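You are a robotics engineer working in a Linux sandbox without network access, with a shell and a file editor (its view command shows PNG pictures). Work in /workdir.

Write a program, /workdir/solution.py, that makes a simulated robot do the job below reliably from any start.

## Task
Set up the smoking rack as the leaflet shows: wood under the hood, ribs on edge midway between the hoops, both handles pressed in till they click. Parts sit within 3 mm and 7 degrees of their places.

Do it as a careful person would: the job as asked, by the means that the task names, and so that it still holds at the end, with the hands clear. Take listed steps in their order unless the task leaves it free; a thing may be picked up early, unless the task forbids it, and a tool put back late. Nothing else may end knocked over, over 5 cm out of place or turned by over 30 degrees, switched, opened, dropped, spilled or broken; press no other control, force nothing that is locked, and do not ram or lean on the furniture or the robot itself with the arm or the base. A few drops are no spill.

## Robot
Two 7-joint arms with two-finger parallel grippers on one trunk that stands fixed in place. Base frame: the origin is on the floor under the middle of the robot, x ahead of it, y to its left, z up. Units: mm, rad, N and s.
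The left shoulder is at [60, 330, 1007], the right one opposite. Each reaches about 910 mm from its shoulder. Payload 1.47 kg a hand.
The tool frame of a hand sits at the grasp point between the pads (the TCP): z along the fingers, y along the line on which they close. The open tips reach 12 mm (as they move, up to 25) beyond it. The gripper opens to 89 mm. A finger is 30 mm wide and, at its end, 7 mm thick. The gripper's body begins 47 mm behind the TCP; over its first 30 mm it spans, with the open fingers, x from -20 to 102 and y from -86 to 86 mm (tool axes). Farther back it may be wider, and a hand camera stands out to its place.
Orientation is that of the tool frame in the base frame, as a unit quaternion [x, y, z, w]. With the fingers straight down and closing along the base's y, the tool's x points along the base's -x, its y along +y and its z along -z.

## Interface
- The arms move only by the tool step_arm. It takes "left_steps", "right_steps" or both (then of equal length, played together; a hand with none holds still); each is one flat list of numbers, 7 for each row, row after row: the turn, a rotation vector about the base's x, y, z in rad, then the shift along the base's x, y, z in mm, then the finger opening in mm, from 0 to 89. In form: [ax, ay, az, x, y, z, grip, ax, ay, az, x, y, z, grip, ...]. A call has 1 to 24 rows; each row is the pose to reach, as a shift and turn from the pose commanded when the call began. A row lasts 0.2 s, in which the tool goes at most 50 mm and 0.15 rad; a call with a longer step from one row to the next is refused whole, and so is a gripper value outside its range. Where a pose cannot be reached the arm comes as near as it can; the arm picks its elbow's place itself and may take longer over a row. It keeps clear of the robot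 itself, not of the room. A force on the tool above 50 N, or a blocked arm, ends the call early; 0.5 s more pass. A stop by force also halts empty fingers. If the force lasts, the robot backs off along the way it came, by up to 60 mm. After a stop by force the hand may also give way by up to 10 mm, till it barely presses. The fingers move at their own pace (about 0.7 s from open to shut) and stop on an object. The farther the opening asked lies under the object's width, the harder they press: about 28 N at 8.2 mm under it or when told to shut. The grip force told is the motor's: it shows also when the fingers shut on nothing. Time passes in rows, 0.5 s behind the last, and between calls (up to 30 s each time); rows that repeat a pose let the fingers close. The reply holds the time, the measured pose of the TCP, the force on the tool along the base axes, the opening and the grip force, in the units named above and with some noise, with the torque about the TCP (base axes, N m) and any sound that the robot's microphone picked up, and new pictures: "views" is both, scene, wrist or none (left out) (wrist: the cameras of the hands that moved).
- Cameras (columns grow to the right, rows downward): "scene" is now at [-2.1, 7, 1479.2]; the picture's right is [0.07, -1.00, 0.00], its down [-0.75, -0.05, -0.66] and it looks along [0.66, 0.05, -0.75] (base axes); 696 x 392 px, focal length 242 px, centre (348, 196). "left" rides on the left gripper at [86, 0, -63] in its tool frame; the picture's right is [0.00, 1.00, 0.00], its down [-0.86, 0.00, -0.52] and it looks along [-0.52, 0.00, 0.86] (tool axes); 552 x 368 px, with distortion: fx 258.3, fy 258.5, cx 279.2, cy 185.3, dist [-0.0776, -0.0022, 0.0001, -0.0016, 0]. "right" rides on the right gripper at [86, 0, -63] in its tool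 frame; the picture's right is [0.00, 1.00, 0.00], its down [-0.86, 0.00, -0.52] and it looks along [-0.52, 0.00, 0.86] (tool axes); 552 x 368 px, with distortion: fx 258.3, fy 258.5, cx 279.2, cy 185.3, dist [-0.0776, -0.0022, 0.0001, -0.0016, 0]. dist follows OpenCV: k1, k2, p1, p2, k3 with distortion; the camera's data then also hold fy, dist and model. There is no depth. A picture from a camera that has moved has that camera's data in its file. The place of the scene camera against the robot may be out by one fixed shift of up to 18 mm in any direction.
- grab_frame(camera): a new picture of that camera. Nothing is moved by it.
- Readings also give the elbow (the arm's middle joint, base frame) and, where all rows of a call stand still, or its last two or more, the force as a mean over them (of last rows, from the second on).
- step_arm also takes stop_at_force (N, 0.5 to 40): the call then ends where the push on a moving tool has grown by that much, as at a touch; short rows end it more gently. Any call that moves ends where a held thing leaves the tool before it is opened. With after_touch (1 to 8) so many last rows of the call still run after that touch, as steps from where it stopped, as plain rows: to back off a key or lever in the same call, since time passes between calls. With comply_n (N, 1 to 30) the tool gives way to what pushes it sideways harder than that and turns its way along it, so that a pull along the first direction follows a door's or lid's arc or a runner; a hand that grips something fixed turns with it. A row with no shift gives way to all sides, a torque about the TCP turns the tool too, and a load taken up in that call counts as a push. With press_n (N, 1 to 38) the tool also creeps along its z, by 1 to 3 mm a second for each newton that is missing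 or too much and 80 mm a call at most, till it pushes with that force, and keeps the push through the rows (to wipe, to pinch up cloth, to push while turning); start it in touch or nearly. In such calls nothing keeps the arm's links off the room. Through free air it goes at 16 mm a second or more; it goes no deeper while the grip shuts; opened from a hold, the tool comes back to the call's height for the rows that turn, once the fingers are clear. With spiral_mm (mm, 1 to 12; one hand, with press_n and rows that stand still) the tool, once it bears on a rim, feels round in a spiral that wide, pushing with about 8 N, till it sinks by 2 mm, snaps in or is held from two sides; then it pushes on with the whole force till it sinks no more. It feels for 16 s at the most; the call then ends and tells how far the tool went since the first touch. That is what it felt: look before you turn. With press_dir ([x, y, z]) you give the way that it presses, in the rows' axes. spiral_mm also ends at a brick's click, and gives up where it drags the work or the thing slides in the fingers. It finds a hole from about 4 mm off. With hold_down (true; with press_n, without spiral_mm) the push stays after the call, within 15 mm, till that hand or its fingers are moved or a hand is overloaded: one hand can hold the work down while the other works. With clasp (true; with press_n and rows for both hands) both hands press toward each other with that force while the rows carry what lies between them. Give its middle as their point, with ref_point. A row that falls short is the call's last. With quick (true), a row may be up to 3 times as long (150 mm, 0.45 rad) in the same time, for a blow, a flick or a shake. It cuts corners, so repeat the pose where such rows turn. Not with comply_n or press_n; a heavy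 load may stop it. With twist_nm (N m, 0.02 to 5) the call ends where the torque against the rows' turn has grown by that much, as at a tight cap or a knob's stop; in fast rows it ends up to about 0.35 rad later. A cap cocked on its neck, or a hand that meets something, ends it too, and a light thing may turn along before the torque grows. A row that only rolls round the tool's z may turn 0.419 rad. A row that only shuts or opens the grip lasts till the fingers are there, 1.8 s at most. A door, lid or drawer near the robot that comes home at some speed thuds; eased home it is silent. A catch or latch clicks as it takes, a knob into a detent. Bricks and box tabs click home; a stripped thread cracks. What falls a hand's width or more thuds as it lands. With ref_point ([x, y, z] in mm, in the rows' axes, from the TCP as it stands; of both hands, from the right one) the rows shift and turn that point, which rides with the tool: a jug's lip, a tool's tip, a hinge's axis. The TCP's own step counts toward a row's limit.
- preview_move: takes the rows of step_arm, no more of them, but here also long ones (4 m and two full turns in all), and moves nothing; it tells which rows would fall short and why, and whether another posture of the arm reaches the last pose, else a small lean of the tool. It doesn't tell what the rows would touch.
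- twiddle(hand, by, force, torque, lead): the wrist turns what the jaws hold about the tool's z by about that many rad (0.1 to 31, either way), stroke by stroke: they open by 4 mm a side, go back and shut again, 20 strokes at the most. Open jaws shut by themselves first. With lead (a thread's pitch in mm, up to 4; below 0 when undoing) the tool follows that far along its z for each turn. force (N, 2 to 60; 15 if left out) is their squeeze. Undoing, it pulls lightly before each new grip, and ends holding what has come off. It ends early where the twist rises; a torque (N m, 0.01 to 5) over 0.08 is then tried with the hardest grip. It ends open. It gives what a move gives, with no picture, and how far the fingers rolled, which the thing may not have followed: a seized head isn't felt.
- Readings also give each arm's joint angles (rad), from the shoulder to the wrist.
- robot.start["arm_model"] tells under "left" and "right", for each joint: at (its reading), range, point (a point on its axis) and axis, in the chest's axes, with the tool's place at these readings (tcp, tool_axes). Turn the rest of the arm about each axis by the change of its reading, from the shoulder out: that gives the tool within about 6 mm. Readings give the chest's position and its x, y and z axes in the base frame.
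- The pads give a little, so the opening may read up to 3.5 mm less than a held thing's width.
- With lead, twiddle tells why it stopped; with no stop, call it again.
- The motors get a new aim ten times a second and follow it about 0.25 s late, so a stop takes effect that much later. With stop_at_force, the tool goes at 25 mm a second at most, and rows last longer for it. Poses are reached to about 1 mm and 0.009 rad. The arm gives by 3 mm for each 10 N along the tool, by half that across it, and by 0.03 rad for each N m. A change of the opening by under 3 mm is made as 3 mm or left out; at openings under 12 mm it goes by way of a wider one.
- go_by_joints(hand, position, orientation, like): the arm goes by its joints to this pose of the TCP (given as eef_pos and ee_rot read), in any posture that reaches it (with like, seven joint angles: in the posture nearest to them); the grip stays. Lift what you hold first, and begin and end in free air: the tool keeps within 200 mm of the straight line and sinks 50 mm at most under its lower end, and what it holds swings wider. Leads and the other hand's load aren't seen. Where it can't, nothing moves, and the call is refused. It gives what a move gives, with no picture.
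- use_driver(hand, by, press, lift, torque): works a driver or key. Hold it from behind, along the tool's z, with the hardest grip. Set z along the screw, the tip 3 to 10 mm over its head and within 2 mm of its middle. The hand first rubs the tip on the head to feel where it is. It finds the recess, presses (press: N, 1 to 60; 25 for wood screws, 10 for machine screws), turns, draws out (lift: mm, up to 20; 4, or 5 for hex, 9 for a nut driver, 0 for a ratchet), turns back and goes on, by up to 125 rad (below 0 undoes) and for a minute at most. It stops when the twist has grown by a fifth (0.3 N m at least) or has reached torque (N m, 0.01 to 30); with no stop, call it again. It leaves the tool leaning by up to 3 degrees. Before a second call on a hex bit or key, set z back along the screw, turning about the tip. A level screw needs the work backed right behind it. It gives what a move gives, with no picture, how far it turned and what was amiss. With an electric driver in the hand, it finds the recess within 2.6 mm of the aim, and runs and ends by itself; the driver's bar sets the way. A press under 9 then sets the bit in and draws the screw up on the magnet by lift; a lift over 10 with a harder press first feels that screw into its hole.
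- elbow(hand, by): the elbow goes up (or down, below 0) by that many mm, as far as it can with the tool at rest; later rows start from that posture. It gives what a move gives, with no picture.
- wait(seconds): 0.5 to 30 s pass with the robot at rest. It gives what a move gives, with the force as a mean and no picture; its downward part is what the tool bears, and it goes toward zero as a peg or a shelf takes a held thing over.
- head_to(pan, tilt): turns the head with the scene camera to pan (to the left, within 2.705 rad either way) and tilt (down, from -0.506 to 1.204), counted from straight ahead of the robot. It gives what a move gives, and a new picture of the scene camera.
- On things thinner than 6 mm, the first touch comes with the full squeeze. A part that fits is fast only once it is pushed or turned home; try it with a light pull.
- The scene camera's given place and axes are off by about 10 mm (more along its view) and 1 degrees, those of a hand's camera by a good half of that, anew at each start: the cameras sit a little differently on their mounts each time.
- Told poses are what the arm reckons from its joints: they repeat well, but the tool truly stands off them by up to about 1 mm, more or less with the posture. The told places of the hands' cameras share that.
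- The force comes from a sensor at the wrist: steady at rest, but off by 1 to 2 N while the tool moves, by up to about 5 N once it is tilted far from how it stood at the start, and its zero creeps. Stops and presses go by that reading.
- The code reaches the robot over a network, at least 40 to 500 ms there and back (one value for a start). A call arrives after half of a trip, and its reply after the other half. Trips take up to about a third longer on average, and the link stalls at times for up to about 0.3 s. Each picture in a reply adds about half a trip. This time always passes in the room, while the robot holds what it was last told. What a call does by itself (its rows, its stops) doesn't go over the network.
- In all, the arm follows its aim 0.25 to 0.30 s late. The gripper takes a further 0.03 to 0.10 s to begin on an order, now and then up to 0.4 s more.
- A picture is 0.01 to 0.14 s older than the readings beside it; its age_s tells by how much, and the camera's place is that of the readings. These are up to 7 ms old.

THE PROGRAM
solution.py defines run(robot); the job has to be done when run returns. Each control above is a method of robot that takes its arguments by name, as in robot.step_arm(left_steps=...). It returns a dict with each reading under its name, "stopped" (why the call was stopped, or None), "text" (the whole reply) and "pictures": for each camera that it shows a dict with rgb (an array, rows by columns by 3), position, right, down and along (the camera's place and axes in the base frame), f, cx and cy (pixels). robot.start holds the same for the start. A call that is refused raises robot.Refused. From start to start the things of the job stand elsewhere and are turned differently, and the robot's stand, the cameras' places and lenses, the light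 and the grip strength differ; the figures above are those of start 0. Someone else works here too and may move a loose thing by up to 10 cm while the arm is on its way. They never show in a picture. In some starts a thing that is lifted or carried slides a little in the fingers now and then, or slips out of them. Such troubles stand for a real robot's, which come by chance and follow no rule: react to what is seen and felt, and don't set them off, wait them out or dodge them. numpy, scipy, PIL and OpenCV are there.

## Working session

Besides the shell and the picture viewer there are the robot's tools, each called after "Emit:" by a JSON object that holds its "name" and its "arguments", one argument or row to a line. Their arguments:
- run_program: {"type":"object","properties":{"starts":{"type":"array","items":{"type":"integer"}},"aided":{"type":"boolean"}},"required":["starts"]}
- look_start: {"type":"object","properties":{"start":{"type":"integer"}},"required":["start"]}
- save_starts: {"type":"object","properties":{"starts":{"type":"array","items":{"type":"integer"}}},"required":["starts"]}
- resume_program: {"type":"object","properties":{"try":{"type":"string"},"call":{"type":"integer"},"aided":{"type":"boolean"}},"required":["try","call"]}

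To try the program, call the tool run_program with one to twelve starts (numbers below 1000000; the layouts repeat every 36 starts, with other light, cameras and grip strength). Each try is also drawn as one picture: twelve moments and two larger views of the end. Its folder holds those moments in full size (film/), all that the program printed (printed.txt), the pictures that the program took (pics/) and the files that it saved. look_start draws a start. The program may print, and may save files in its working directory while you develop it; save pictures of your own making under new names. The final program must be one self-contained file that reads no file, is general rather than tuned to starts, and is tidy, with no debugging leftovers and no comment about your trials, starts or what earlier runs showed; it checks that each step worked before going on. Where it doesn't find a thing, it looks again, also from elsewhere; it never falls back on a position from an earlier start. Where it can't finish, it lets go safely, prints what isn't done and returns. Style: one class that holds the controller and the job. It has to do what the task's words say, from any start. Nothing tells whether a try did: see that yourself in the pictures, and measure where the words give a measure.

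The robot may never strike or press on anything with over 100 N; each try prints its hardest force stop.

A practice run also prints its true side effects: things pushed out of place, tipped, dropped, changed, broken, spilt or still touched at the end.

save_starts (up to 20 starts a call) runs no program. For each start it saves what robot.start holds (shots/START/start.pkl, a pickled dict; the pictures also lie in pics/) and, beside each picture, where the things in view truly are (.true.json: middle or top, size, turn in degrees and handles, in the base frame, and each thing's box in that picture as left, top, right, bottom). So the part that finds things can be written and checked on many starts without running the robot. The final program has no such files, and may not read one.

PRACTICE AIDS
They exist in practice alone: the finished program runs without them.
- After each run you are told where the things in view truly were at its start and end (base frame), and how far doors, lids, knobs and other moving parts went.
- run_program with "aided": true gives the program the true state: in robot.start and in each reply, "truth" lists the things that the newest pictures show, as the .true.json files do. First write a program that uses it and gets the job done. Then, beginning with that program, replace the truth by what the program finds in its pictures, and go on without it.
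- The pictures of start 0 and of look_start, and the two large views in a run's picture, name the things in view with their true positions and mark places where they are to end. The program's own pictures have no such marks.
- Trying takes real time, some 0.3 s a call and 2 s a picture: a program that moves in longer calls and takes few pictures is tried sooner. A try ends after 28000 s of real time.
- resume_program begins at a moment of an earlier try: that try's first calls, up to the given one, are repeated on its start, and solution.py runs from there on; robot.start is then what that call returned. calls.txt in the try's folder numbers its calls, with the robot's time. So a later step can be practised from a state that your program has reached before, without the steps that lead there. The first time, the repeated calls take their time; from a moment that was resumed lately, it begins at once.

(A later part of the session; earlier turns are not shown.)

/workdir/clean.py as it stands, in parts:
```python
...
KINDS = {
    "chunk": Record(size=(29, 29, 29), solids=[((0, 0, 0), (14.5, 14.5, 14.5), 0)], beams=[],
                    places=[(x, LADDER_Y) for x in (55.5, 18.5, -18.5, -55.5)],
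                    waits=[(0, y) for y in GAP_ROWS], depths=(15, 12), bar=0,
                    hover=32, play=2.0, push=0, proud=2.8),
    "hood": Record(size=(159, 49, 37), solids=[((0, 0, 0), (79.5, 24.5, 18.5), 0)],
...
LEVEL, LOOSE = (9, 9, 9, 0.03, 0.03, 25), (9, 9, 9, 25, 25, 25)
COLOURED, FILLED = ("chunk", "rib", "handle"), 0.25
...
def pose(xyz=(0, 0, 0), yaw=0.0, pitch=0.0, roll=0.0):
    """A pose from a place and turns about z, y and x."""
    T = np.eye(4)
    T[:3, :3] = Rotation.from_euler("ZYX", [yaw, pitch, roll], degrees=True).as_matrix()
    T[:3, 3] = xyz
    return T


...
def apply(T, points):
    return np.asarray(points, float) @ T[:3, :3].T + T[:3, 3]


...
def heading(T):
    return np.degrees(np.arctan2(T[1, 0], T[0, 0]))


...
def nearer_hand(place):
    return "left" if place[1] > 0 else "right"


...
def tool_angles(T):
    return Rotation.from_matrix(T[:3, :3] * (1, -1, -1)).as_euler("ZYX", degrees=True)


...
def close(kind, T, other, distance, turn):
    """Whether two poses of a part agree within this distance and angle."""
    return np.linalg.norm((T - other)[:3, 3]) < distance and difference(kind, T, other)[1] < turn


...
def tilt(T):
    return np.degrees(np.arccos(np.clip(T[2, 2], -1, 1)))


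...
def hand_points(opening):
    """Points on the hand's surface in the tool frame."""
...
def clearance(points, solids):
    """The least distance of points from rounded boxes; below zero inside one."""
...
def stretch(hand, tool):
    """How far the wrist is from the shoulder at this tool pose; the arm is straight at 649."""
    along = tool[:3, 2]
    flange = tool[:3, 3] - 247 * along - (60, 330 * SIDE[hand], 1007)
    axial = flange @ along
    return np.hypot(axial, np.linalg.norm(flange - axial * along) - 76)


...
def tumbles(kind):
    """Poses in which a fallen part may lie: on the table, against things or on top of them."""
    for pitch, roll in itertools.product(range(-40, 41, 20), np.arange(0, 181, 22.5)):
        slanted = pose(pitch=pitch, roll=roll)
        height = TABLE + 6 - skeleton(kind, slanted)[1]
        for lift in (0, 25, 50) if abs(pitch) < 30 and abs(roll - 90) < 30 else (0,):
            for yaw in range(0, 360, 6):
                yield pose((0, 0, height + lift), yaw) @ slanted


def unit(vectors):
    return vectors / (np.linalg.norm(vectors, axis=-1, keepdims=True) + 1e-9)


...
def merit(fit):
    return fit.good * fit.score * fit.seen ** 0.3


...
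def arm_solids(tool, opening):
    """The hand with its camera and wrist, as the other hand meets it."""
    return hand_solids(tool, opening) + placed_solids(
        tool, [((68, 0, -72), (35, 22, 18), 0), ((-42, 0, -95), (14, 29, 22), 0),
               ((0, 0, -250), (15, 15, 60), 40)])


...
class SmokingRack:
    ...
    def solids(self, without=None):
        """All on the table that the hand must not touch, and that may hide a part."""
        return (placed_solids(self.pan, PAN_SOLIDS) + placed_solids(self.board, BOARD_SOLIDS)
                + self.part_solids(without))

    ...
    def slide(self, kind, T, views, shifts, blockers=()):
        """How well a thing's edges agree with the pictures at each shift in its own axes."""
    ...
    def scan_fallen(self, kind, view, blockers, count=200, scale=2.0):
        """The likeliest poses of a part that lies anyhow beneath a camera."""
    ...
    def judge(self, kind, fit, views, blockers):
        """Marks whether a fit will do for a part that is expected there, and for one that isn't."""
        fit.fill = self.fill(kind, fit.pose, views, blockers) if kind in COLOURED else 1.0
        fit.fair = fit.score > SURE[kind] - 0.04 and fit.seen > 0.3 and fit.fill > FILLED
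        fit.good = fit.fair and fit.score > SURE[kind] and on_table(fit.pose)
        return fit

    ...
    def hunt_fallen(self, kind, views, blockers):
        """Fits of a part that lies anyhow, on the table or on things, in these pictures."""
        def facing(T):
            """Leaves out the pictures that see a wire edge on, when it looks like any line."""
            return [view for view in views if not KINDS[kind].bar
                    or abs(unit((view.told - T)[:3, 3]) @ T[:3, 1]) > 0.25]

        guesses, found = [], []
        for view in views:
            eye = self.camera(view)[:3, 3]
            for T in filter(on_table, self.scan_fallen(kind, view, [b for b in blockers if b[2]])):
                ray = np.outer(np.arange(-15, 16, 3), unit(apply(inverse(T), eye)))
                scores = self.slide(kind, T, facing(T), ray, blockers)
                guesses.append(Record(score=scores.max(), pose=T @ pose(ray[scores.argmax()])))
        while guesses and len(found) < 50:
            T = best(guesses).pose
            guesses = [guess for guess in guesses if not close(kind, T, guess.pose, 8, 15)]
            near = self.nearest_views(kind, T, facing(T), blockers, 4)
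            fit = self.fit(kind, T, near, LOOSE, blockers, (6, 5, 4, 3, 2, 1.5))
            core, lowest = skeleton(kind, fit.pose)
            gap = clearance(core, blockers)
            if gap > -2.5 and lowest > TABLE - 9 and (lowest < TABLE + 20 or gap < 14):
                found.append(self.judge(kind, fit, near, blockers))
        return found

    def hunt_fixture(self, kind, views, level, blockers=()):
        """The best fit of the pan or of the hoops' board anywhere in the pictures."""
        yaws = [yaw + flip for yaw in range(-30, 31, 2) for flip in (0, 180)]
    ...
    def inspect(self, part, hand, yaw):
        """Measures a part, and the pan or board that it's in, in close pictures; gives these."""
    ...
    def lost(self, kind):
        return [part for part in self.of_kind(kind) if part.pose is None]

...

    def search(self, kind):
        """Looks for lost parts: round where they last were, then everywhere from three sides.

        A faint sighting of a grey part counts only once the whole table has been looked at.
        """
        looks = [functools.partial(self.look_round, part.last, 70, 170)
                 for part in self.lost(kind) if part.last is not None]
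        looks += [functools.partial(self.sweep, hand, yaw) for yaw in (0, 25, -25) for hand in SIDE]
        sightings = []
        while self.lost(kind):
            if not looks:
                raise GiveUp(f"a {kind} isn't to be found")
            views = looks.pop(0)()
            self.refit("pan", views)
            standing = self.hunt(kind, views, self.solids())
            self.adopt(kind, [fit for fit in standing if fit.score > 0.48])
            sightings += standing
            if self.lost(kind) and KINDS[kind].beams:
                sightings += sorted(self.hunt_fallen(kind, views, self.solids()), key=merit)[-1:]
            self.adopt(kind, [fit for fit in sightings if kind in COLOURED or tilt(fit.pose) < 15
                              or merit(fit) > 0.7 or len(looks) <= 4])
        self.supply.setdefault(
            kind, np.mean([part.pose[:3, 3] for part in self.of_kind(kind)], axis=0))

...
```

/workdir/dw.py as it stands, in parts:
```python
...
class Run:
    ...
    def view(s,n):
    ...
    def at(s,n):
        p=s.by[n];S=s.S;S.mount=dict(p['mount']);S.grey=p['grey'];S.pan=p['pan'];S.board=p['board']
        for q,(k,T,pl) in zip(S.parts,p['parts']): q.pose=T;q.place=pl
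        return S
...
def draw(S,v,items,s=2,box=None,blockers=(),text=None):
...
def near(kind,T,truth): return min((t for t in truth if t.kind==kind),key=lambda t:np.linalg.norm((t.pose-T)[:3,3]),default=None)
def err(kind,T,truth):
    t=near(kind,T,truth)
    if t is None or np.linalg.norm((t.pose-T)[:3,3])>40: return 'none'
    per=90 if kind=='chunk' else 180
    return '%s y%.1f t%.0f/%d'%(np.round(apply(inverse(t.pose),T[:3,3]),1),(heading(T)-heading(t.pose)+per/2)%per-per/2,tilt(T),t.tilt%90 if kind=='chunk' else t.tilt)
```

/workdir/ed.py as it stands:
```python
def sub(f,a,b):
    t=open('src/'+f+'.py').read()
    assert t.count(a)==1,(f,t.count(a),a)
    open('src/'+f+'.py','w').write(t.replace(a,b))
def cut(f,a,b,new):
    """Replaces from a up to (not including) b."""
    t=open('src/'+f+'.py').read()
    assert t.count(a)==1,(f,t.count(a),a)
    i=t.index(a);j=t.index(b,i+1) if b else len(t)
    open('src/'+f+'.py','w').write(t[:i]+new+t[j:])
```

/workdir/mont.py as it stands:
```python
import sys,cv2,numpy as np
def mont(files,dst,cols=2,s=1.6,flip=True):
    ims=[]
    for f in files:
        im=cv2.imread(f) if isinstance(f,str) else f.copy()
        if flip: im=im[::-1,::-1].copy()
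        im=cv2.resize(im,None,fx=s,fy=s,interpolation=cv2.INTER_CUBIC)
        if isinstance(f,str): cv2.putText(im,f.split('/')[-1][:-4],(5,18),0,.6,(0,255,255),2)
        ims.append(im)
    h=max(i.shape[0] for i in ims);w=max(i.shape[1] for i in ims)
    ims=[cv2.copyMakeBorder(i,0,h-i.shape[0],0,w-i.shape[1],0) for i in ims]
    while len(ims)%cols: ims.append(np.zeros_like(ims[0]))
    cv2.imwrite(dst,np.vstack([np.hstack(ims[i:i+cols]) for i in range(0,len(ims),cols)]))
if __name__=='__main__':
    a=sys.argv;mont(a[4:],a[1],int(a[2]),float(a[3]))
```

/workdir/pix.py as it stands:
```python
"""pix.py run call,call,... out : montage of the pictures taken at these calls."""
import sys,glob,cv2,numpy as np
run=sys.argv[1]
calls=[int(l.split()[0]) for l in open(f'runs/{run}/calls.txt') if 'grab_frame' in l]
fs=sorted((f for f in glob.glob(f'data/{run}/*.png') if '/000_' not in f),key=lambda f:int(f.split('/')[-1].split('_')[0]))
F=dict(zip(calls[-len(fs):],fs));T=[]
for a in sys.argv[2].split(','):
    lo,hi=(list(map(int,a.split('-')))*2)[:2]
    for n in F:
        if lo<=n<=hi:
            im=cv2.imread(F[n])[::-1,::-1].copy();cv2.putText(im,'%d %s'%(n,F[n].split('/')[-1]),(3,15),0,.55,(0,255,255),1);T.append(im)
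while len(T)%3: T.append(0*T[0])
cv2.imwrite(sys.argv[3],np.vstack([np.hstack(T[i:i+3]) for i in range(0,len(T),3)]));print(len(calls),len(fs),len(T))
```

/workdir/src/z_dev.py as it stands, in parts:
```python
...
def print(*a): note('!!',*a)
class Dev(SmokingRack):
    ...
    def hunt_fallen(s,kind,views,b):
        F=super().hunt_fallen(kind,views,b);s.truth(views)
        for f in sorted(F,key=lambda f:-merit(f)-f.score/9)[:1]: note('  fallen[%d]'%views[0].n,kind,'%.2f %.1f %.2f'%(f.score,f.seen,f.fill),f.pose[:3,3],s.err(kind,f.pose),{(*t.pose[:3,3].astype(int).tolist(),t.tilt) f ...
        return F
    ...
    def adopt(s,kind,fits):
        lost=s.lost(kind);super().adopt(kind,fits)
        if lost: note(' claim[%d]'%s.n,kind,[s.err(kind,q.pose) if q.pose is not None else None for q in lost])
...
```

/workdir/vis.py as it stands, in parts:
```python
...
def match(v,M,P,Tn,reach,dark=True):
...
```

```bash
cd /workdir && cut -c1-150 runs/044_start129/notes.txt | awk '/locate\[934\]/{f=1} f' | grep "DROP\|!!\|fallen\[\|LAID\|SHOVE\|CLEAR\|SHORT\|END\|left the\|PICK" | head -120; grep -n -A8 "inhand\[781\]" runs/044_start129/notes.txt | cut -c1-200; sed -n 778,792p runs/044_start129/calls.txt
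```

```text
 PICK[936] hoop left - [ -0.4 -17.5   8.1] depth 19 cost 0.8 [702.2 108.4 775.8] -> (0, 18.0)
!! hoop: the fingers didn't close on it squarely
  fallen[951] hoop 0.61 3.6 1.00 [681.9  95.4 747.3] [ 1.2  1.5 -0.7] y-17 t92/90 {(683, 97, 748, 90)}
 PICK[965] hoop left FALLEN [77.4  3.1 -0. ] depth 5.2 cost 25.7 [682.2  95.9 747.6] -> (0, 18.0)
!! hoop: the fingers met something on the way in
!! SKIP hoop dev: too many
 PICK[976] rib right - [ -0.3 -38.    0. ] depth 12 cost 1.7 [ 723.7 -363.6  779.8] -> (0, 40.0)
!! rib: it isn't in its place
 PICK[1076] rib left NEAR [  1.6 -28.    0. ] depth 12 cost 1.1 [701.2  92.6 780.8] -> (0, 40.0)
  LAID[1096] [569.4 613.9 815.4]
!! rib: the hand can't reach its aim
 PICK[1107] rib left - [ -0.4 -18.    0. ] depth 12 cost 3.0 [575.1 613.5 769.7] -> (0, 40.0)
  LAID[1150] [586.  614.2 814.2]
!! rib: the hand can't reach its aim
 PICK[1161] rib left - [ -0.1 -28.    0. ] depth 12 cost 2.9 [576.3 613.9 769.6] -> (0, 40.0)
!! rib: it isn't in its place
 PICK[1201] rib left NEAR [  2.4 -18.    0. ] depth 12 cost 1.6 [698.1 101.9 779.5] -> (0, 40.0)
!! rib: it isn't in its place
 PICK[1244] rib left NEAR [ -0.8 -18.    0. ] depth 12 cost 1.8 [697.8 102.3 779.9] -> (0, 40.0)
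!! rib: it isn't in its place
!! SKIP rib dev: too many
 PICK[1287] rib right - [  1.7 -38.    0. ] depth 12 cost 1.7 [ 719.6 -301.9  779.6] -> (0, 40.0)
 DROP[1302] rib [ 705.1 -141.7  908.3]
!! rib: dropped
 PICK[1319] rib left NEAR [  3.6 -18.    0. ] depth 12 cost 1.2 [698.6 102.6 779.6] -> (0, 40.0)
!! rib: it isn't in its place
 PICK[1377] rib left NEAR [  1. -38.   0.] depth 12 cost 1.7 [702.9 103.2 780.7] -> (0, 40.0)
!! rib: it isn't in its place
 PICK[1417] rib left NEAR [ -0.3 -38.    0. ] depth 12 cost 1.8 [698.7 104.  780.7] -> (0, 40.0)
!! rib: it isn't in its place
 PICK[1455] rib left NEAR [ -0.5 -18.   -0. ] depth 12 cost 1.7 [698.2 103.4 780.1] -> (0, 40.0)
!! rib: it isn't in its place
 PICK[1513] rib left NEAR [ -0.6 -28.    0. ] depth 12 cost 0.9 [698.7 103.8 779.7] -> (0, 40.0)
!! rib: it isn't in its place
!! SKIP rib dev: too many
 PICK[1570] rib right - [  3.7 -38.    0. ] depth 12 cost 1.7 [ 715.9 -239.8  779.3] -> (0, 40.0)
  LAID[1673] [ 730.7 -537.9  825.1]
!! rib: it doesn't go in
 PICK[1680] rib right - [  5.7 -38.    0. ] depth 12 cost 1.7 [ 711.7 -178.1  779.6] -> (0, 40.0)
  LAID[1784] [ 721.6 -388.2  828.7]
!! rib: it doesn't go in
 PICK[1792] rib right - [  0.2 -38.    0. ] depth 12 cost 2.5 [ 729.  -389.1  779.1] -> (0, 40.0)
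  LAID[1897] [ 722.8 -388.7  828. ]
!! rib: it doesn't go in
 PICK[1905] rib right - [ -0.2 -48.    0. ] depth 12 cost 2.9 [ 728.9 -390.7  779.4] -> (0, 40.0)
  LAID[2007] [ 720.5 -389.2  823.1]
!! rib: it doesn't go in
 PICK[2015] rib right - [ -0.1 -38.    0. ] depth 12 cost 2.7 [ 738.4 -539.2  769.5] -> (0, 40.0)
  LAID[2123] [ 731.  -537.7  813.8]
!! rib: it doesn't go in
 PICK[2131] rib right - [ -0.3 -28.    0. ] depth 12 cost 5.0 [ 729.4 -390.8  779.4] -> (0, 40.0)
   [2231] move cross None stopped in row 2 (right hand): the held thing left the tool; the commanded pose is now the measured one
  LAID[2231] [ 722.3 -388.3  902.7]
!! rib: it doesn't go in
 PICK[2245] rib right - [  0.2 -38.    0. ] depth 12 cost 5.3 [ 724.7 -386.3  779.6] -> (0, 40.0)
  LAID[2349] [ 719.8 -389.7  824.5]
!! rib: it doesn't go in
 PICK[2357] rib right - [ -0.1 -38.    0. ] depth 12 cost 2.9 [ 739.  -539.5  768.9] -> (0, 40.0)
   [2371] swing swing None stopped (right hand): the held thing left the tool; the commanded pose is now the measured one
!! rib: the arm was stopped on its way: stopped (right hand): the held thing left the tool; the commanded pose is now the measured one
 PICK[2385] rib right - [  2.8 -48.    0. ] depth 12 cost 5.1 [ 694.3 -204.4  779.6] -> (0, 40.0)
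  LAID[2486] [ 742.2 -538.2  813.2]
!! rib: it doesn't go in
 PICK[2494] rib right - [ -0.3 -38.    0. ] depth 12 cost 3.8 [ 728.2 -390.   779.6] -> (0, 40.0)
  LAID[2590] [ 705.5 -389.9  825.5]
!! rib: it doesn't go in
!! SKIP rib dev: too many
 PICK[2598] rib right - [  0.2 -48.    0. ] depth 12 cost 5.0 [ 737.4 -538.1  770.6] -> (0, 40.0)
  LAID[2706] [ 729.4 -538.5  814.3]
!! rib: it doesn't go in
 PICK[2714] rib right - [  0.1 -48.    0. ] depth 12 cost 2.9 [ 738.2 -538.9  769.6] -> (0, 40.0)
  LAID[2832] [ 730.2 -537.6  821.2]
!! rib: it doesn't go in
!! SKIP rib dev: too many
 PICK[2842] handle left - [  3.7 -38.7   0.1] depth 24 cost 1.7 [677.4 431.4 793.9] -> (0, -146.0)
 DROP[2859] handle [685.1 154.6 905.5]
!! handle: dropped
  fallen[2864] handle 0.47 3.5 0.92 [702.6 101.6 772.7] [1.4 2.4 4.7] y-1 t124/114 {(704, 104, 768, 114)}
 PICK[2878] handle right FALLEN [ 89.2 -44.3   0. ] depth 17 cost 15.1 [703.7 101.3 772.4] -> (0, -146.0)
!! handle: the fingers met something on the way in
 PICK[2897] handle right FALLEN [ 89.9 -45.    0. ] depth 12 cost 15.3 [704.  101.2 772.2] -> (0, -146.0)
!! handle: the fingers met something on the way in
 PICK[2915] handle right FALLEN [ 90.2 -54.7   0. ] depth 17 cost 15.7 [704.2 101.1 772.4] -> (0, -146.0)
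!! handle: the fingers met something on the way in
 PICK[2933] handle right FALLEN [ 90.1 -34.9   0. ] depth 17 cost 14.3 [704.  101.1 772.4] -> (0, -146.0)
!! handle: the fingers met something on the way in
 PICK[2951] handle right FALLEN [ 89.7 -35.    0. ] depth 12 cost 15.2 [704.  101.3 772.4] -> (0, -146.0)
!! handle: the fingers met something on the way in
!! SKIP handle dev: too many
 PICK[2967] handle left - [  3.3 -37.9   0.2] depth 24 cost 1.7 [674.8 475.2 794. ] -> (0, -146.0)
  LAID[3213] [567.1 613.8 829.9]
!! handle: it doesn't go in
!! handle: it isn't as it was seen
  fallen[3228] handle 0.64 3.7 0.93 [576.  582.5 744.4] - far {(704, 104, 768, 114)}
 PICK[3242] handle left FALLEN [-1.   1.2 -0. ] depth 13 cost 15.4 [576.  582.7 746.9] -> (0, -146.0)
  LAID[3465] [567.9 613.7 828.5]
!! handle: it doesn't go in
 PICK[3476] handle left - [ -0.1 -28.5   0.6] depth 24 cost 3.1 [576.1 614.3 784.1] -> (0, -146.0)
  LAID[3676] [568.6 615.9 828.5]
!! handle: it doesn't go in
!! handle: it isn't as it was seen
  fallen[3691] handle 0.62 3.7 0.98 [575.3 644.2 744.5] - far {(704, 104, 768, 114)}
 PICK[3705] handle left FALLEN [-88.6  -7.8   0. ] depth 12 cost 15.8 [575.7 644.  747.3] -> (0, -146.0)
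   [3717] swing cross thud stopped (left hand): the held thing left the tool; the commanded pose is now the measured one
   [3717] SHORT ['carry', 'deliver', 'hand_over'] left [649.8  21.3 978.5] [99.9 42.8 -5.7] 429 [-0.3  0.4  0.   1.7  0.2  1.3 -0.8]
!! handle: the arm was stopped on its way: stopped (left hand): the held thing left the tool; the commanded pose is now the measured one
!! SKIP handle dev: too many
!! Traceback (most recent call last):
END t 6203.0 calls 3718 pics 812 real 13798
221:  inhand[781] hoop2 [-0.   0.   0.1  0.4  0.   0. ] err [-0.2 -0.3 -0.9] y0 t0/1 nominal [-0.1 -0.4 -1. ] y0 t0/1 sc 0.37 0.38 rel [ 0.9 -0.3 35.8] 1s
222-  LAID[791] [572.1 612.2 796.9]
223-!! hoop: the hand can't reach its aim
224-  refit[798] inspect board 0.78 0.4 [-0.5  0.  -0.   0. ] 
225-  locate[798] 2 hoop 0.52 2.0 1.00 [ 0.1 -0.  -2.6] y-0 t3/0  
226- PICK[802] hoop left - [ -0.9 -16.    2.1] depth 19 cost 0.9 [576.1 615.  762.4] -> (0, -26.0)
227-  still[808] hoop 0.55 [-0.2  0.6  0.  -0.6  0.1  0.5] 
228-  still[812] hoop 0.67 [-0.1  1.1 -0.  -0.1 -0.  -0.8] 
229-  ferry[814] hoop bottom 866
778 1595.5 s step_arm
779 1595.8 s grab_frame
780 1598.2 s step_arm
781 1599.8 s step_arm
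782 1601.9 s step_arm
783 1602.9 s step_arm
784 1605.9 s go_by_joints
785 1608.0 s step_arm
786 1611.1 s go_by_joints
787 1613.3 s step_arm
788 1618.3 s step_arm
789 1620.0 s step_arm
790 1622.0 s step_arm
791 1623.2 s step_arm
792 1624.6 s go_by_joints
```

```bash
cd /workdir && python3 pix.py 044_start129 328-335,561-568,569-570 m1.png
```

```text
812 812 9
```

View /workdir/m1.png

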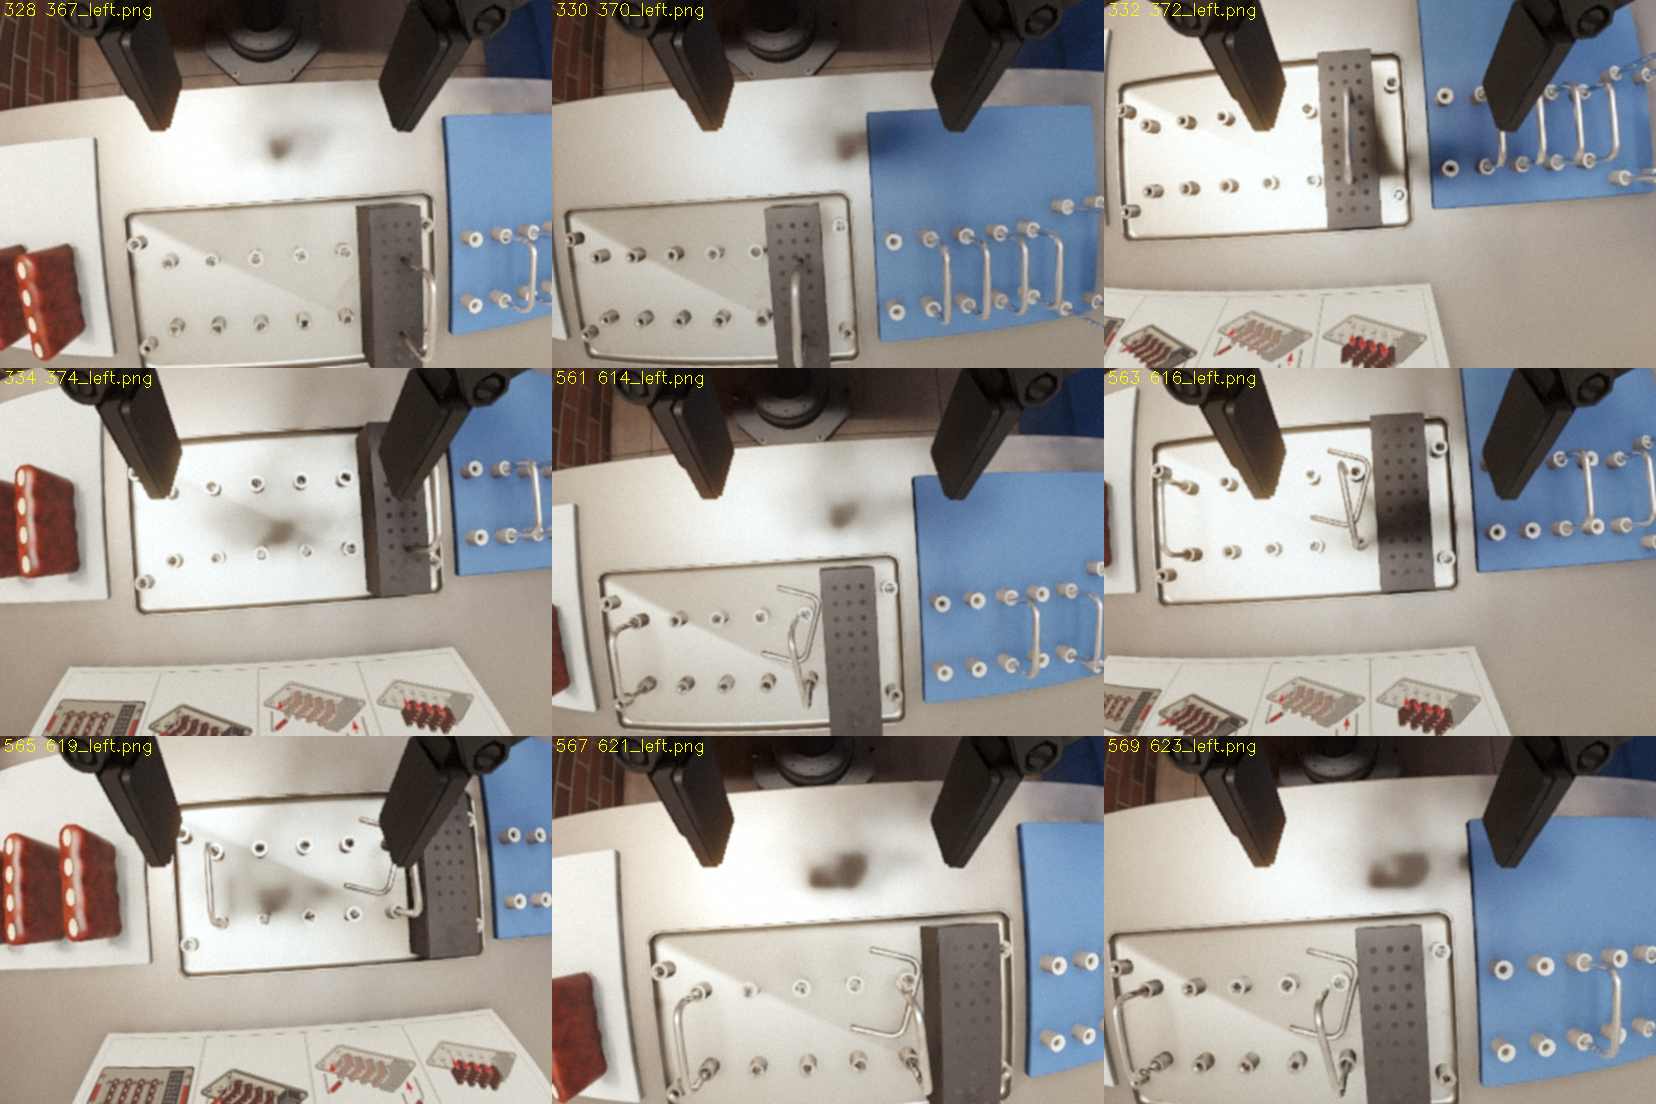

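```bash
cd /workdir && cat > t45.py <<'EOF'
from dw import *
R=Run('044_start129')
for lo,hi in((706,720),(768,782),(866,881),(1076,1096),(1120,1150)):
  for n in R.by:
    if lo<=n<=hi:
        p=R.by[n];print(n,p['tag'][-30:],p['hand'],p['tool'][:3,3],tool_angles(p['tool']),'| other',p['other'][:3,3],tool_angles(p['other']),'%.0f'%clearance(apply(p['tool'],hand_points(89)),arm_solids(p['other'],p['oopen'])),'stretch %.0f'%stretch(p['hand'],p['tool']))
  print()
EOF
python3 t45.py; grep -l "reach its aim" runs/*/notes.txt runs/*/printed.txt; grep -c "fallen\[" runs/*/notes.txt | grep -v ":0"; ls data
```

```text
711 carry.deliver.put.in_hand left [703.8 -18.8 840.2] [  3.1 -28.2  -0.5] | other [ 540.1 -430.   980.1] [  0.2 -20.2  -0.3] inf stretch 565
715 deliver.put.in_hand.side_view right [ 593.  -157.4  855.3] [ 49.7 -62.1   0. ] | other [704.2 -19.1 840.2] [  3.1 -28.2  -0.5] 71 stretch 337
719 deliver.put.in_hand.side_view right [ 710.5 -200.3  855.4] [ 90.  -62.3   0. ] | other [704.3 -19.1 840.3] [  3.1 -28.2  -0.5] 109 stretch 582

774 carry.deliver.put.in_hand left [702.3  22.6 838.7] [ -1.6 -17.5  12.3] | other [ 539.9 -430.3  980.1] [  0.  -20.   -0.2] inf stretch 599
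777 deliver.put.in_hand.side_view right [ 588.8 -115.7  854.9] [ 49.6 -62.3   0.4] | other [702.9  22.2 839.1] [ -1.6 -17.5  12.3] 60 stretch 342
781 deliver.put.in_hand.side_view right [ 706.7 -157.   854.7] [ 90.3 -61.8  -0.2] | other [703.   22.2 839.1] [ -1.6 -17.5  12.3] 95 stretch 574

872 carry.deliver.put.in_hand right [700.1  25.5 840.8] [  2.6 -27.7  -0.1] | other [540.3 430.1 980.4] [  0.1 -19.9  -0.1] inf stretch 562
876 deliver.put.in_hand.side_view left [609.7 140.4 830. ] [-50.2 -62.1   0.1] | other [699.6  26.2 840.6] [  2.6 -27.7  -0.1] 54 stretch 362
880 deliver.put.in_hand.side_view left [705.1 176.5 830. ] [-90. -62.   0.] | other [699.6  26.2 840.6] [  2.6 -27.7  -0.1] 87 stretch 575

1076 bring.inspect.look left [627.1  25.7 864.9] [  1.4 -30.9  -0. ] | other [ 539.9 -430.3  980. ] [  0.2 -20.   -0.3] inf stretch 470
1080 bring.carry.take_hold left [695.3  92.6 846. ] [  1.3 -28.    0.2] | other [ 540.1 -430.2  980. ] [  0.1 -20.   -0.1] inf stretch 504
1085 bring.carry.take_hold left [695.5  92.4 825.1] [  1.6 -28.4  -0.4] | other [ 540.1 -430.2  980. ] [  0.1 -20.   -0.1] inf stretch 502

1127 carry.deliver.put.in_hand left [710.7  94.3 884.1] [  2.  -17.9   0.3] | other [ 540.2 -430.6  979.7] [  0.1 -20.   -0.1] inf stretch 557
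1130 deliver.put.in_hand.side_view right [701.  -45.  855.8] [ 90.5 -62.   -0.5] | other [710.6  94.3 884.1] [  2.  -17.9   0.3] 85 stretch 570
1136 carry.deliver.put.in_hand left [714.   98.3 841.3] [  1.3 -17.6  -0.3] | other [701.1 -45.  855.6] [ 90.5 -62.   -0.5] 61 stretch 553
1140 deliver.put.in_hand.side_view right [ 703.8 -100.8  854.5] [ 89.3 -62.    0.8] | other [714.   98.3 841.2] [  1.3 -17.6  -0.3] inf stretch 570

runs/021_start109/notes.txt
runs/021_start110/notes.txt
runs/021_start111/notes.txt
runs/044_start129/notes.txt
runs/010_start3/printed.txt
runs/028_start119/printed.txt
runs/021_start108/notes.txt:16
runs/021_start109/notes.txt:12
runs/021_start110/notes.txt:15
runs/021_start111/notes.txt:8
runs/026_start123/notes.txt:1
runs/026_start124/notes.txt:8
runs/026_start125/notes.txt:6
runs/026_start126/notes.txt:1
runs/026_start127/notes.txt:3
runs/026_start128/notes.txt:5
runs/042_start138/notes.txt:6
runs/043_start138/notes.txt:3
runs/044_start129/notes.txt:16
runs/044_start133/notes.txt:10
runs/044_start141/notes.txt:5
020_start102
020_start107
020_start76
020_start77
020_start79
020_start80
021_start108
021_start109
021_start110
021_start111
024_start112
024_start113
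024_start114
024_start115
024_start116
024_start117
025_start117
025_start118
025_start119
025_start120
025_start121
025_start122
026_start123
026_start124
026_start125
026_start126
026_start127
026_start128
027_start110
028_start119
029_start119
030_start119
031_start119
032_start119
033_start129
033_start130
033_start131
033_start132
033_start133
033_start134
037_start135
037_start136
037_start137
037_start138
037_start139
037_start140
037_start141
037_start142
037_start143
037_start144
037_start145
037_start146
039_start135
040_start135
041_start138
042_start138
043_start138
044_start129
044_start133
044_start141
```

```bash
cd /workdir && cat > e15.py <<'EOF'
from ed import *
sub('a_geom','''        for lift in (0, 25, 50) if abs(pitch) < 30 and abs(roll - 90) < 30 else (0,):
''','''        steady = abs(pitch) < 30 and abs(roll - 90) < 30 or pitch == roll == 0
        for lift in (0, 25, 50) if steady else (0,):
''')
sub('e_find','''"""Fits of a part that lies anyhow, on the table or on things, in these pictures."""''','''"""The best fits, at up to three spots, of a part that rests anyhow on anything."""''')
sub('e_find','''                found.append(self.judge(kind, fit, near, blockers))
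        return found
''','''                found.append(self.judge(kind, fit, near, blockers))
        found.sort(key=merit, reverse=True)
        return [fit for rank, fit in enumerate(found) if not any(
            close(kind, fit.pose, better.pose, 60, 180) for better in found[:rank])][:3]
''')
sub('f_track','''    def search(self, kind):''','''    def follow_up(self, kind, sightings):
        """Takes a close look at sightings, the best first, as long as a part of a kind is lost."""
        for fit in sorted(sightings, key=merit, reverse=True):
            for part in self.lost(kind)[:1]:
                self.adopt(kind, [fit])
                if part.pose is not None:
                    self.inspect(part, nearer_hand(part.pose[:3, 3]), 0)

    def search(self, kind):''')
cut('f_track','''            sightings += standing
''','''        self.supply.setdefault(''','''            if self.lost(kind) and KINDS[kind].beams:
                sightings += self.hunt_fallen(kind, views, self.solids())
            faint = 0 if kind in COLOURED or len(looks) <= 4 else 0.7
            self.follow_up(kind, standing + [fit for fit in sightings if merit(fit) > faint])
            sightings = [fit for fit in sightings if merit(fit) <= faint]
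''')
EOF
python3 e15.py; cat > t46.py <<'EOF'
from dw import *
import re
for a in sys.argv[1:]:
    run,*ns=a.split(':');R=Run(run);order=list(R.by)
    for l in open(R.dir+'/notes.txt'):
        m=re.match(r'  fallen\[(\d+)\] (\w+)',l)
        if not m or ns and m[1] not in ns: continue
        n=int(m[1]);i=order.index(n);k=5 if 'sweep' in R.by[n]['tag'] else 4;V=[R.view(x) for x in order[i:i+k]];S=R.at(order[i+k-1]);kind=m[2];t0=time.time()
        F=S.hunt_fallen(kind,V,S.solids());tr=[t for v in V for t in v.truth]
        print(run,n,kind,k,'%.0fs'%(time.time()-t0),'OLD',l[14:70].strip(),flush=True)
        for f in F: print('      %.2f %.2f %.1f'%(merit(f),f.score,f.seen),f.pose[:3,3],'t%.0f'%tilt(f.pose),err(kind,f.pose,tr),flush=True)
EOF
export OMP_NUM_THREADS=1; (timeout 570 python3 t46.py 044_start129:328:346:355:366:430:561:822 042_start138:100 > o1 2>&1 & timeout 570 python3 t46.py 044_start133:345:353:364:404:516:733:1258 044_start141:971 > o2 2>&1; wait); cat o1 o2
```

```text
044_start129 328 hoop 4 49s OLD hoop 0.76 0.8 1.00 [721.3 -98.5 779.4] - far set()
      0.72 0.76 0.8 [721.3 -98.5 779.4] t129 none
      0.59 0.52 1.5 [701.5 155.6 801.9] t2 [ 0.5 -0.4 -5.1] y-0.2 t2/0
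      0.51 0.36 3.3 [636.3 162.2 781.9] t94 none
044_start129 346 hoop 4 49s OLD hoop 0.41 2.0 1.00 [ 902.  -118.3  778.4] - far set()
      0.51 0.41 2.0 [ 902.  -118.3  778.4] t130 none
      0.48 0.39 2.0 [914.9 -15.1 776.4] t83 none
      0.00 0.16 2.8 [ 630.8 -165.5  753. ] t83 none
044_start129 355 hoop 5 65s OLD hoop 0.46 1.8 1.00 [ 694.8 -104.9  780.4] - far set()
      0.55 0.46 1.8 [ 688.2 -104.3  781.2] t138 none
      0.47 0.37 2.3 [725.9 453.  759. ] t81 none
      0.00 0.21 2.6 [480.6 153.7 764.7] t157 none
044_start129 366 hoop 5 70s OLD hoop 0.42 1.8 1.00 [ 909.7 -107.5  772.2] - far set()
      0.50 0.42 1.8 [ 909.7 -107.5  772.2] t95 none
      0.50 0.36 3.0 [ 705.7 -121.9  777.8] t46 none
      0.00 0.34 3.4 [ 512.1 -536.4  738.5] t91 none
044_start129 430 hoop 4 53s OLD hoop 0.59 4.0 1.00 [723.8  67.2 747.2] [-0.2  1.2 -0.8]
      0.89 0.59 4.0 [723.8  67.2 747.2] t91 [-0.2  1.2 -0.8] y7.6 t91/90
      0.58 0.47 2.0 [702.8 159.7 807.1] t12 [1.9 3.6 0.1] y-4.3 t12/0
      0.43 0.36 1.9 [ 619.9 -116.6  780.6] t145 none
044_start129 561 hoop 4 51s OLD hoop 0.61 3.5 1.00 [679.3  94.7 747.5] [ 0.5  1.4 -0.5]
      0.89 0.61 3.5 [679.2  94.7 747.5] t91 [ 0.5  1.4 -0.5] y-4.2 t91/90
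      0.64 0.50 2.3 [637.  150.4 769.7] t97 none
      0.54 0.36 3.9 [633.5 212.8 773. ] t162 none
044_start129 822 hoop 4 53s OLD hoop 0.56 3.0 1.00 [703.9 203.  756. ] [ 0.1 -0.   1. ]
      0.79 0.56 3.1 [703.6 204.8 756.1] t110 [ 0.3 -1.8  1.1] y-0.8 t110/111
042_start138 100 handle 4 68s OLD handle 0.37 3.0 0.92 [692.6 494.1 834.1] - far set()
      0.51 0.35 3.5 [693.7 457.7 791.9] t2 [-0.3 -3.3  7.9] y-0.4 t2/0
      0.00 0.17 2.7 [733.  313.2 760.7] t107 none
044_start133 345 hoop 4 49s OLD hoop 0.50 2.0 1.00 [700.  146.3 784.3] [-12.2  31.5 -22.
      0.55 0.38 3.5 [647.1 117.1 783.7] t91 none
      0.51 0.42 2.0 [701.3 143.3 786.7] t152 [-10.7  28.6 -20.3] y-0.4 t152/0
044_start133 353 hoop 5 62s OLD hoop 0.45 1.9 1.00 [645.5 103.5 765. ] - far set()
      0.55 0.46 1.9 [645.5 103.5 765.1] t74 none
      0.47 0.36 2.5 [782.6 394.8 755.9] t112 none
      0.00 0.30 3.7 [747.8 193.6 747.1] t87 none
044_start133 364 hoop 5 68s OLD hoop 0.43 1.9 1.00 [ 414.7 -523.3  743.6] - far set()
      0.52 0.43 1.9 [ 414.7 -523.3  743.6] t90 none
      0.52 0.39 2.7 [ 885.3 -217.   786.9] t143 none
      0.45 0.36 2.2 [693.6 104.2 785.8] t93 [-15.7 -10.9 -21.2] y86.9 t93/0
044_start133 404 hoop 4 61s OLD hoop 0.60 3.9 1.00 [711.4  86.  786.3] [-0.3 -1.   1.3]
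      0.91 0.60 3.9 [711.4  86.  786.3] t93 [-0.3 -1.   1.3] y3.7 t93/90
      0.00 0.32 0.7 [774.8 -36.8 792.1] t158 none
044_start133 516 hoop 4 54s OLD hoop 0.76 4.0 1.00 [723.2  51.1 765.3] [-0.1 -1.2  1.3]
      1.15 0.76 4.0 [723.2  51.1 765.3] t144 [-0.1 -1.1  1.3] y-0.4 t144/144
      0.73 0.61 1.8 [647.3 109.5 755.2] t88 none
      0.00 0.31 3.0 [717.3 167.4 773.2] t169 [  9.  -25.8  -1.8] y1.0 t169/0
044_start133 733 hoop 4 52s OLD hoop 0.59 1.9 1.00 [858.3 271.8 743.5] [ 0.4 -0.2 -2.5]
      0.72 0.59 1.9 [858.3 271.8 743.5] t87 [ 0.4 -0.2 -2.5] y88.7 t87/90
      0.51 0.36 3.0 [643.2 107.5 782.4] t98 none
      0.00 0.31 3.9 [755.4 196.8 738.6] t88 none
044_start133 1258 handle 4 67s OLD handle 0.63 3.9 0.97 [702.8 202.2 764.7] [ 0.2 -0.2 -1.
      0.94 0.63 3.9 [702.8 202.1 764.8] t102 [ 0.2 -0.2 -1.2] y2.6 t102/103
044_start141 971 handle 4 66s OLD handle 0.56 2.2 0.94 [822.1   9.6 767.5] [0.4 1.7 1.5] y
      0.72 0.56 2.2 [822.1   9.6 767.5] t119 [0.4 1.7 1.5] y-13.8 t119/115
      0.00 0.16 3.9 [759.4 160.  752.2] t96 none
      0.00 0.19 3.6 [676.5  17.2 807.7] t95 none
```

```bash
cd /workdir && echo true; grep -h "locate.* 4 hoop" runs/02[1-9]*/notes.txt runs/04*/notes.txt | grep -v far | awk '{print $4}' | sort -n | tr '\n' ' '; echo; echo far; grep -h "locate.* 4 hoop" runs/02[1-9]*/notes.txt runs/04*/notes.txt | grep far | awk '{print $4}' | sort -n | tr '\n' ' '; echo; grep "locate.* 4 hoop" runs/02[1-9]*/notes.txt runs/04*/notes.txt | awk '$5<0.5' | cut -c1-140; sed -n '/DROP\[341\]/,/fallen\[404\]/p;/DROP\[728\]/,/fallen\[872\]/p' runs/044_start133/notes.txt | grep -v "refit\|press\|feel\|claim" | cut -c1-150;  sed -n '/DROP\[967\]/,$p' runs/044_start141/notes.txt | grep -v "refit\|press\|feel" | cut -c1-150 | head -30
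```

```text
true
0.32 0.42 0.43 0.46 0.48 0.53 0.54 0.56 0.56 0.58 0.59 0.59 0.60 0.60 0.60 0.61 0.61 0.61 0.61 0.65 0.65 0.65 0.65 0.65 0.66 0.68 0.68 0.69 0.69 0.73 0.73 0.77 0.78 0.79 0.80 0.80 0.81 0.83 0.85 0.88 
far
-0.00 0.01 0.10 0.17 
runs/021_start109/notes.txt:  locate[575] 4 hoop 0.46 3.8 1.00 [-2.7  2.3  0.3] y72 t89/90  
runs/021_start110/notes.txt:  locate[842] 4 hoop 0.42 3.2 1.00 [ 0.4 -0.4 -1.9] y-90 t85/90  
runs/026_start124/notes.txt:  locate[608] 4 hoop 0.48 3.8 1.00 [-6.   1.   3.3] y-3 t97/90  
runs/026_start128/notes.txt:  locate[448] 4 hoop 0.43 3.8 1.00 [-0.9 -0.4  2.4] y-42 t92/90  
runs/044_start129/notes.txt:  locate[337] 4 hoop 0.17 4.0 1.00 - far  BAD
runs/044_start129/notes.txt:  locate[376] 4 hoop 0.10 4.0 1.00 - far  BAD
runs/044_start129/notes.txt:  locate[915] 4 hoop 0.01 4.0 1.00 - far  BAD
runs/044_start133/notes.txt:  locate[377] 4 hoop 0.32 3.6 1.00 [-12.4  30.8 -29.3] y2 t153/0  
runs/044_start133/notes.txt:  locate[848] 4 hoop -0.00 4.0 1.00 - far  BAD
 DROP[341] hoop [696.  114.5 896. ]
!! hoop: dropped
  fallen[345] hoop 0.50 2.0 1.00 [700.  146.3 784.3] [-12.2  31.5 -22.7] y1 t157/0 set()
  fallen[353] hoop 0.45 1.9 1.00 [645.5 103.5 765. ] - far set()
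  fallen[364] hoop 0.43 1.9 1.00 [ 414.7 -523.3  743.6] - far set()
   [377] SURPRISE bring.inspect.look_round.look hoop [710. 114. 807.] tilt 0 by 41
  locate[377] 4 hoop 0.32 3.6 1.00 [-12.4  30.8 -29.3] y2 t153/0  
 PICK[387] hoop left FALLEN [-2.  -6.2  0. ] depth 12 cost 19.3 [699.7 145.6 777.7] -> (0, -114.0)
  squeeze[395] left 6 3.2 True tip z 747.2
!! hoop: it didn't come free
   [404] SURPRISE search.look_round.look pan [702.  -8. 740.] tilt 0 by 10
   [404] SURPRISE search.look_round.look chunk [652.  96. 759.] tilt 0 by 6
  fallen[404] hoop 0.60 3.9 1.00 [711.4  86.  786.3] [-0.3 -1.   1.3] y4 t93/90 {(711, 85, 785, 90)}
 DROP[728] hoop [709.8 209.9 867. ]
!! hoop: dropped
  fallen[733] hoop 0.59 1.9 1.00 [858.3 271.8 743.5] [ 0.4 -0.2 -2.5] y89 t87/90 {(805, 239, 750, 90), (858, 272, 746, 90)}
  locate[742] 4 hoop 0.56 3.9 1.00 [ 0.6 -0.1 -0.8] y-90 t91/90  
 PICK[754] hoop left FALLEN [ -2.6 -23.2  -0. ] depth 12 cost 18.7 [805.1 239.6 749.2] -> (0, 18.0)
  squeeze[760] left 6 6.1 True tip z 751.6
  inhand[774] hoop3 [ 0.3  0.  -5.1 -2.7  5.8  0. ] err [-1.1 -1.1  3.4] y7 t148/148 nominal [-2.  -7.5  6.4] y2 t150/148 sc 0.28 0.60 rel [0. 0. 0.] 
  squeeze[776] right 6 5.8 True tip z 887.9
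   [782] REFUSED go_by_joints ['travel', 'travel', 'cross', 'cross', 'swing'] it found no way there; nothing moved
  inhand[790] hoop3 [-0.9 -0.   0.7 -0.2 -0.  -0. ] err [-0.9  0.9 -1.6] y3 t37/36 nominal [ 0.2  1.  -1.3] y4 t37/36 sc 0.48 0.49 rel [0. 0. 0.] 2s
  squeeze[792] left 6 5.8 True tip z 952.3
  inhand[811] hoop2 [ 0.1 -0.   0.6 -0.1 -0.1  0. ] err [-0.2 -0.4 -2.2] y-0 t0/1 nominal [-0.1 -0.4 -2.8] y-1 t0/1 sc 0.60 0.61 rel [ 0.   0.1 37.5] 
  inhand[833] hoop2 [-0.4  0.   1.7  0.3  0.2 -0. ] err [-0.5 -0.4 -2. ] y0 t2/0 nominal [-1.  -0.2 -3.7] y0 t2/0 sc 0.53 0.59 rel [-0.1  0.9 -2.1] 1s
   [842] SURPRISE bring.inspect.look hoop [589. -26. 750.] tilt 90 by 107
  locate[842] 2 hoop 0.67 1.7 1.00 [-0.9  0.2 -0.3] y0 t0/0 [ 0.3  0.  -0.6] 
  locate[848] 4 hoop -0.00 4.0 1.00 - far  BAD
!! hoop: it isn't as it was seen
  fallen[864] hoop 0.34 3.2 1.00 [787.1 398.9 749.3] - far {(589, -26, 750, 90)}
  fallen[872] hoop 0.62 2.6 1.00 [590.9 -25.2 749.6] [-2.   0.5 -0.4] y89 t89/90 {(589, -26, 750, 90)}
 DROP[967] handle [713.8  95.2 919.5]
!! handle: dropped
 claim[977] handle [None]
  fallen[971] handle 0.56 2.2 0.94 [822.1   9.6 767.5] [0.4 1.7 1.5] y-14 t119/115 {(821, 11, 766, 115)}
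 claim[977] handle ['[0.4 1.7 1.5] y-14 t119/115']
  locate[980] 2 handle 0.64 1.8 0.98 [-0.2 -0.2 -0.2] y0 t0/0  
 PICK[984] handle left - [  0.7 -46.8 -17.1] depth 24 cost 5.6 [757.8 358.8 793.8] -> (0, -146.0)
  still[990] handle 0.64 [-0.4  0.3 -0.3  0.  -0.6  0.1] 
  still[992] handle 0.70 [-0.7  0.1 -0.6 -0.1 -0.4 -0. ] 
  ferry[994] handle bottom 829
  inhand[1009] handle2 [ 0.2 -0.  -0.1  0.3  0.  -0. ] err [-0.2 -0.1  0. ] y0 t0/0 nominal [-0.4 -0.3  0.2] y0 t0/0 sc 0.56 0.56 rel [-0.7 -0.2 35.8]
  inhand[1025] handle2 [-0.3 -0.   0.3  0.7  0.5 -0. ] err [-0.5 -0.5 -0.3] y0 t0/0 nominal [ 0.1 -1.  -0.6] y0 t1/0 sc 0.49 0.52 rel [-0.1  0.5  0.4]
  locate[1035] 2 handle 0.60 1.6 0.98 [-0.4 -0.1  0.1] y-0 t1/0 [0.  0.2 1. ] 
  locate[1043] 4 handle 0.58 3.8 0.93 [0.7 0.8 2.3] y-12 t117/114  
!! handle: it isn't as it was seen
  locate[1056] 4 handle 0.60 3.8 0.94 [1.1 1.  1.2] y-13 t118/114  
!! handle: no hand could get at it
  locate[1068] 4 handle 0.62 3.8 0.93 [1.2 0.7 0.6] y-13 t116/114  
 PICK[1077] handle right FALLEN [ 40.4 -36.   -0. ] depth 13 cost 36.0 [820.8   9.7 766.6] -> (0, 146.0)
  squeeze[1084] right 16 16.0 True tip z 743.7
  inhand[1099] handle3 [-0.8  0.   4.7 -2.9  0.1  0. ] err [1.3 0.6 0.2] y20 t132/131 nominal [ 0.5  0.1 -2.4] y20 t134/131 sc 0.46 0.59 rel [0. 0. 0.
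  squeeze[1101] left 6 5.6 True tip z 938.5
  inhand[1115] handle3 [ 0.6 -0.   1.   0.5  0.2 -0. ] err [-0.7  0.3 -0.6] y-8 t30/29 nominal [-1.4  1.  -1.2] y-9 t29/29 sc 0.62 0.63 rel [0. 0. 0.]
  squeeze[1117] right 16 16.0 True tip z 959.7
  inhand[1135] handle2 [-0.2  0.  -0.7  1.3  0.   0. ] err [-0.7  0.7 -0.4] y0 t1/0 nominal [-0.5 -0.1  0.3] y0 t0/0 sc 0.63 0.64 rel [ 0.1  0.6 34.7]
  locate[1151] 2 handle 0.62 1.8 0.98 [-0.7  0.1 -0. ] y0 t1/0 [-0.  0. -0.] 
  locate[1172] 2 hood 0.59 1.9 1.00 [ 0.6 -0.1 -0.2] y0 t0/0 [ 0.1  0.  -0.8] 
  locate[1182] 2 rib 0.61 1.7 0.80 [-0.1 -0.3  0.3] y0 t0/0 [ 0.4 -0.8  0.1] 
  locate[1190] 2 rib 0.62 1.6 0.80 [-0.5 -0.4  0.3] y-0 t0/0 [-0.2 -0.5  0.1] 
  locate[1198] 2 rib 0.62 1.7 0.81 [-0.7 -0.9 -0. ] y0 t0/0 [-0.5  0.1  0.1] 
```

```bash
cd /workdir && cat > t47.py <<'EOF'
from dw import *
ims=[]
for run,n,kind,c in(('044_start133',345,'hoop',(710,114,807)),('044_start129',328,'hoop',(701,156,807)),('042_start138',100,'handle',(694,461,784))):
    R=Run(run);order=list(R.by);i=order.index(n);V=[R.view(x) for x in order[i:i+4]];S=R.at(order[i+3]);tr=[t for v in V for t in v.truth]
    T=near(kind,pose(c),tr).pose;B=S.solids();print(run,T[:3,3],heading(T))
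    for v in V:
        f=S.fit(kind,T,[v],LEVEL,B);print('  facing %.2f score %.2f seen %.2f slide %.0f'%(abs(unit((v.told-T)[:3,3])@T[:3,1]),f.score,f.seen,S.slide(kind,f.pose,[v],np.zeros((1,3)),B)[0]))
        ims.append(draw(S,v,[(kind,T)][:0]+[(None,T)],2,160))
    for v in V[:4]:
        G=S.scan_fallen(kind,v,[b for b in B if b[2]],6000);r=[j for j,g in enumerate(G) if close(kind,g,T,20,12)];print('   ranks',r[:5],flush=True)
cv2.imwrite('m1.png',np.vstack([np.hstack(ims[i:i+4]) for i in range(0,12,4)]))
EOF
timeout 500 python3 t47.py
```

```text
044_start133 [710. 114. 807.] -4.0
  facing 0.47 score 0.48 seen 0.76 slide 32
  facing 0.08 score 0.57 seen 0.69 slide 44
  facing 0.14 score 0.40 seen 1.00 slide 35
  facing 0.47 score 0.53 seen 0.68 slide 38
   ranks [1099, 1100]
   ranks [138, 139, 144, 145, 190]
   ranks [121, 122, 128, 129, 173]
   ranks [87, 88]
044_start129 [701. 156. 807.] 2.0
  facing 0.44 score 0.42 seen 1.00 slide 38
  facing 0.12 score 0.54 seen 0.87 slide 52
  facing 0.12 score 0.28 seen 1.00 slide 27
  facing 0.50 score 0.58 seen 0.60 slide 32
   ranks []
   ranks [80, 81, 116, 117, 270]
   ranks [92, 93, 119, 120, 125]
   ranks []
042_start138 [694. 461. 784.] 0.0
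  facing 0.28 score 0.58 seen 0.92 slide 103
  facing 0.27 score 0.71 seen 0.93 slide 130
  facing 0.29 score 0.71 seen 0.94 slide 145
  facing 0.29 score 0.49 seen 0.86 slide 80
   ranks []
   ranks []
   ranks [24, 27, 186, 210, 219]
   ranks [9, 14, 100, 119, 291]
```

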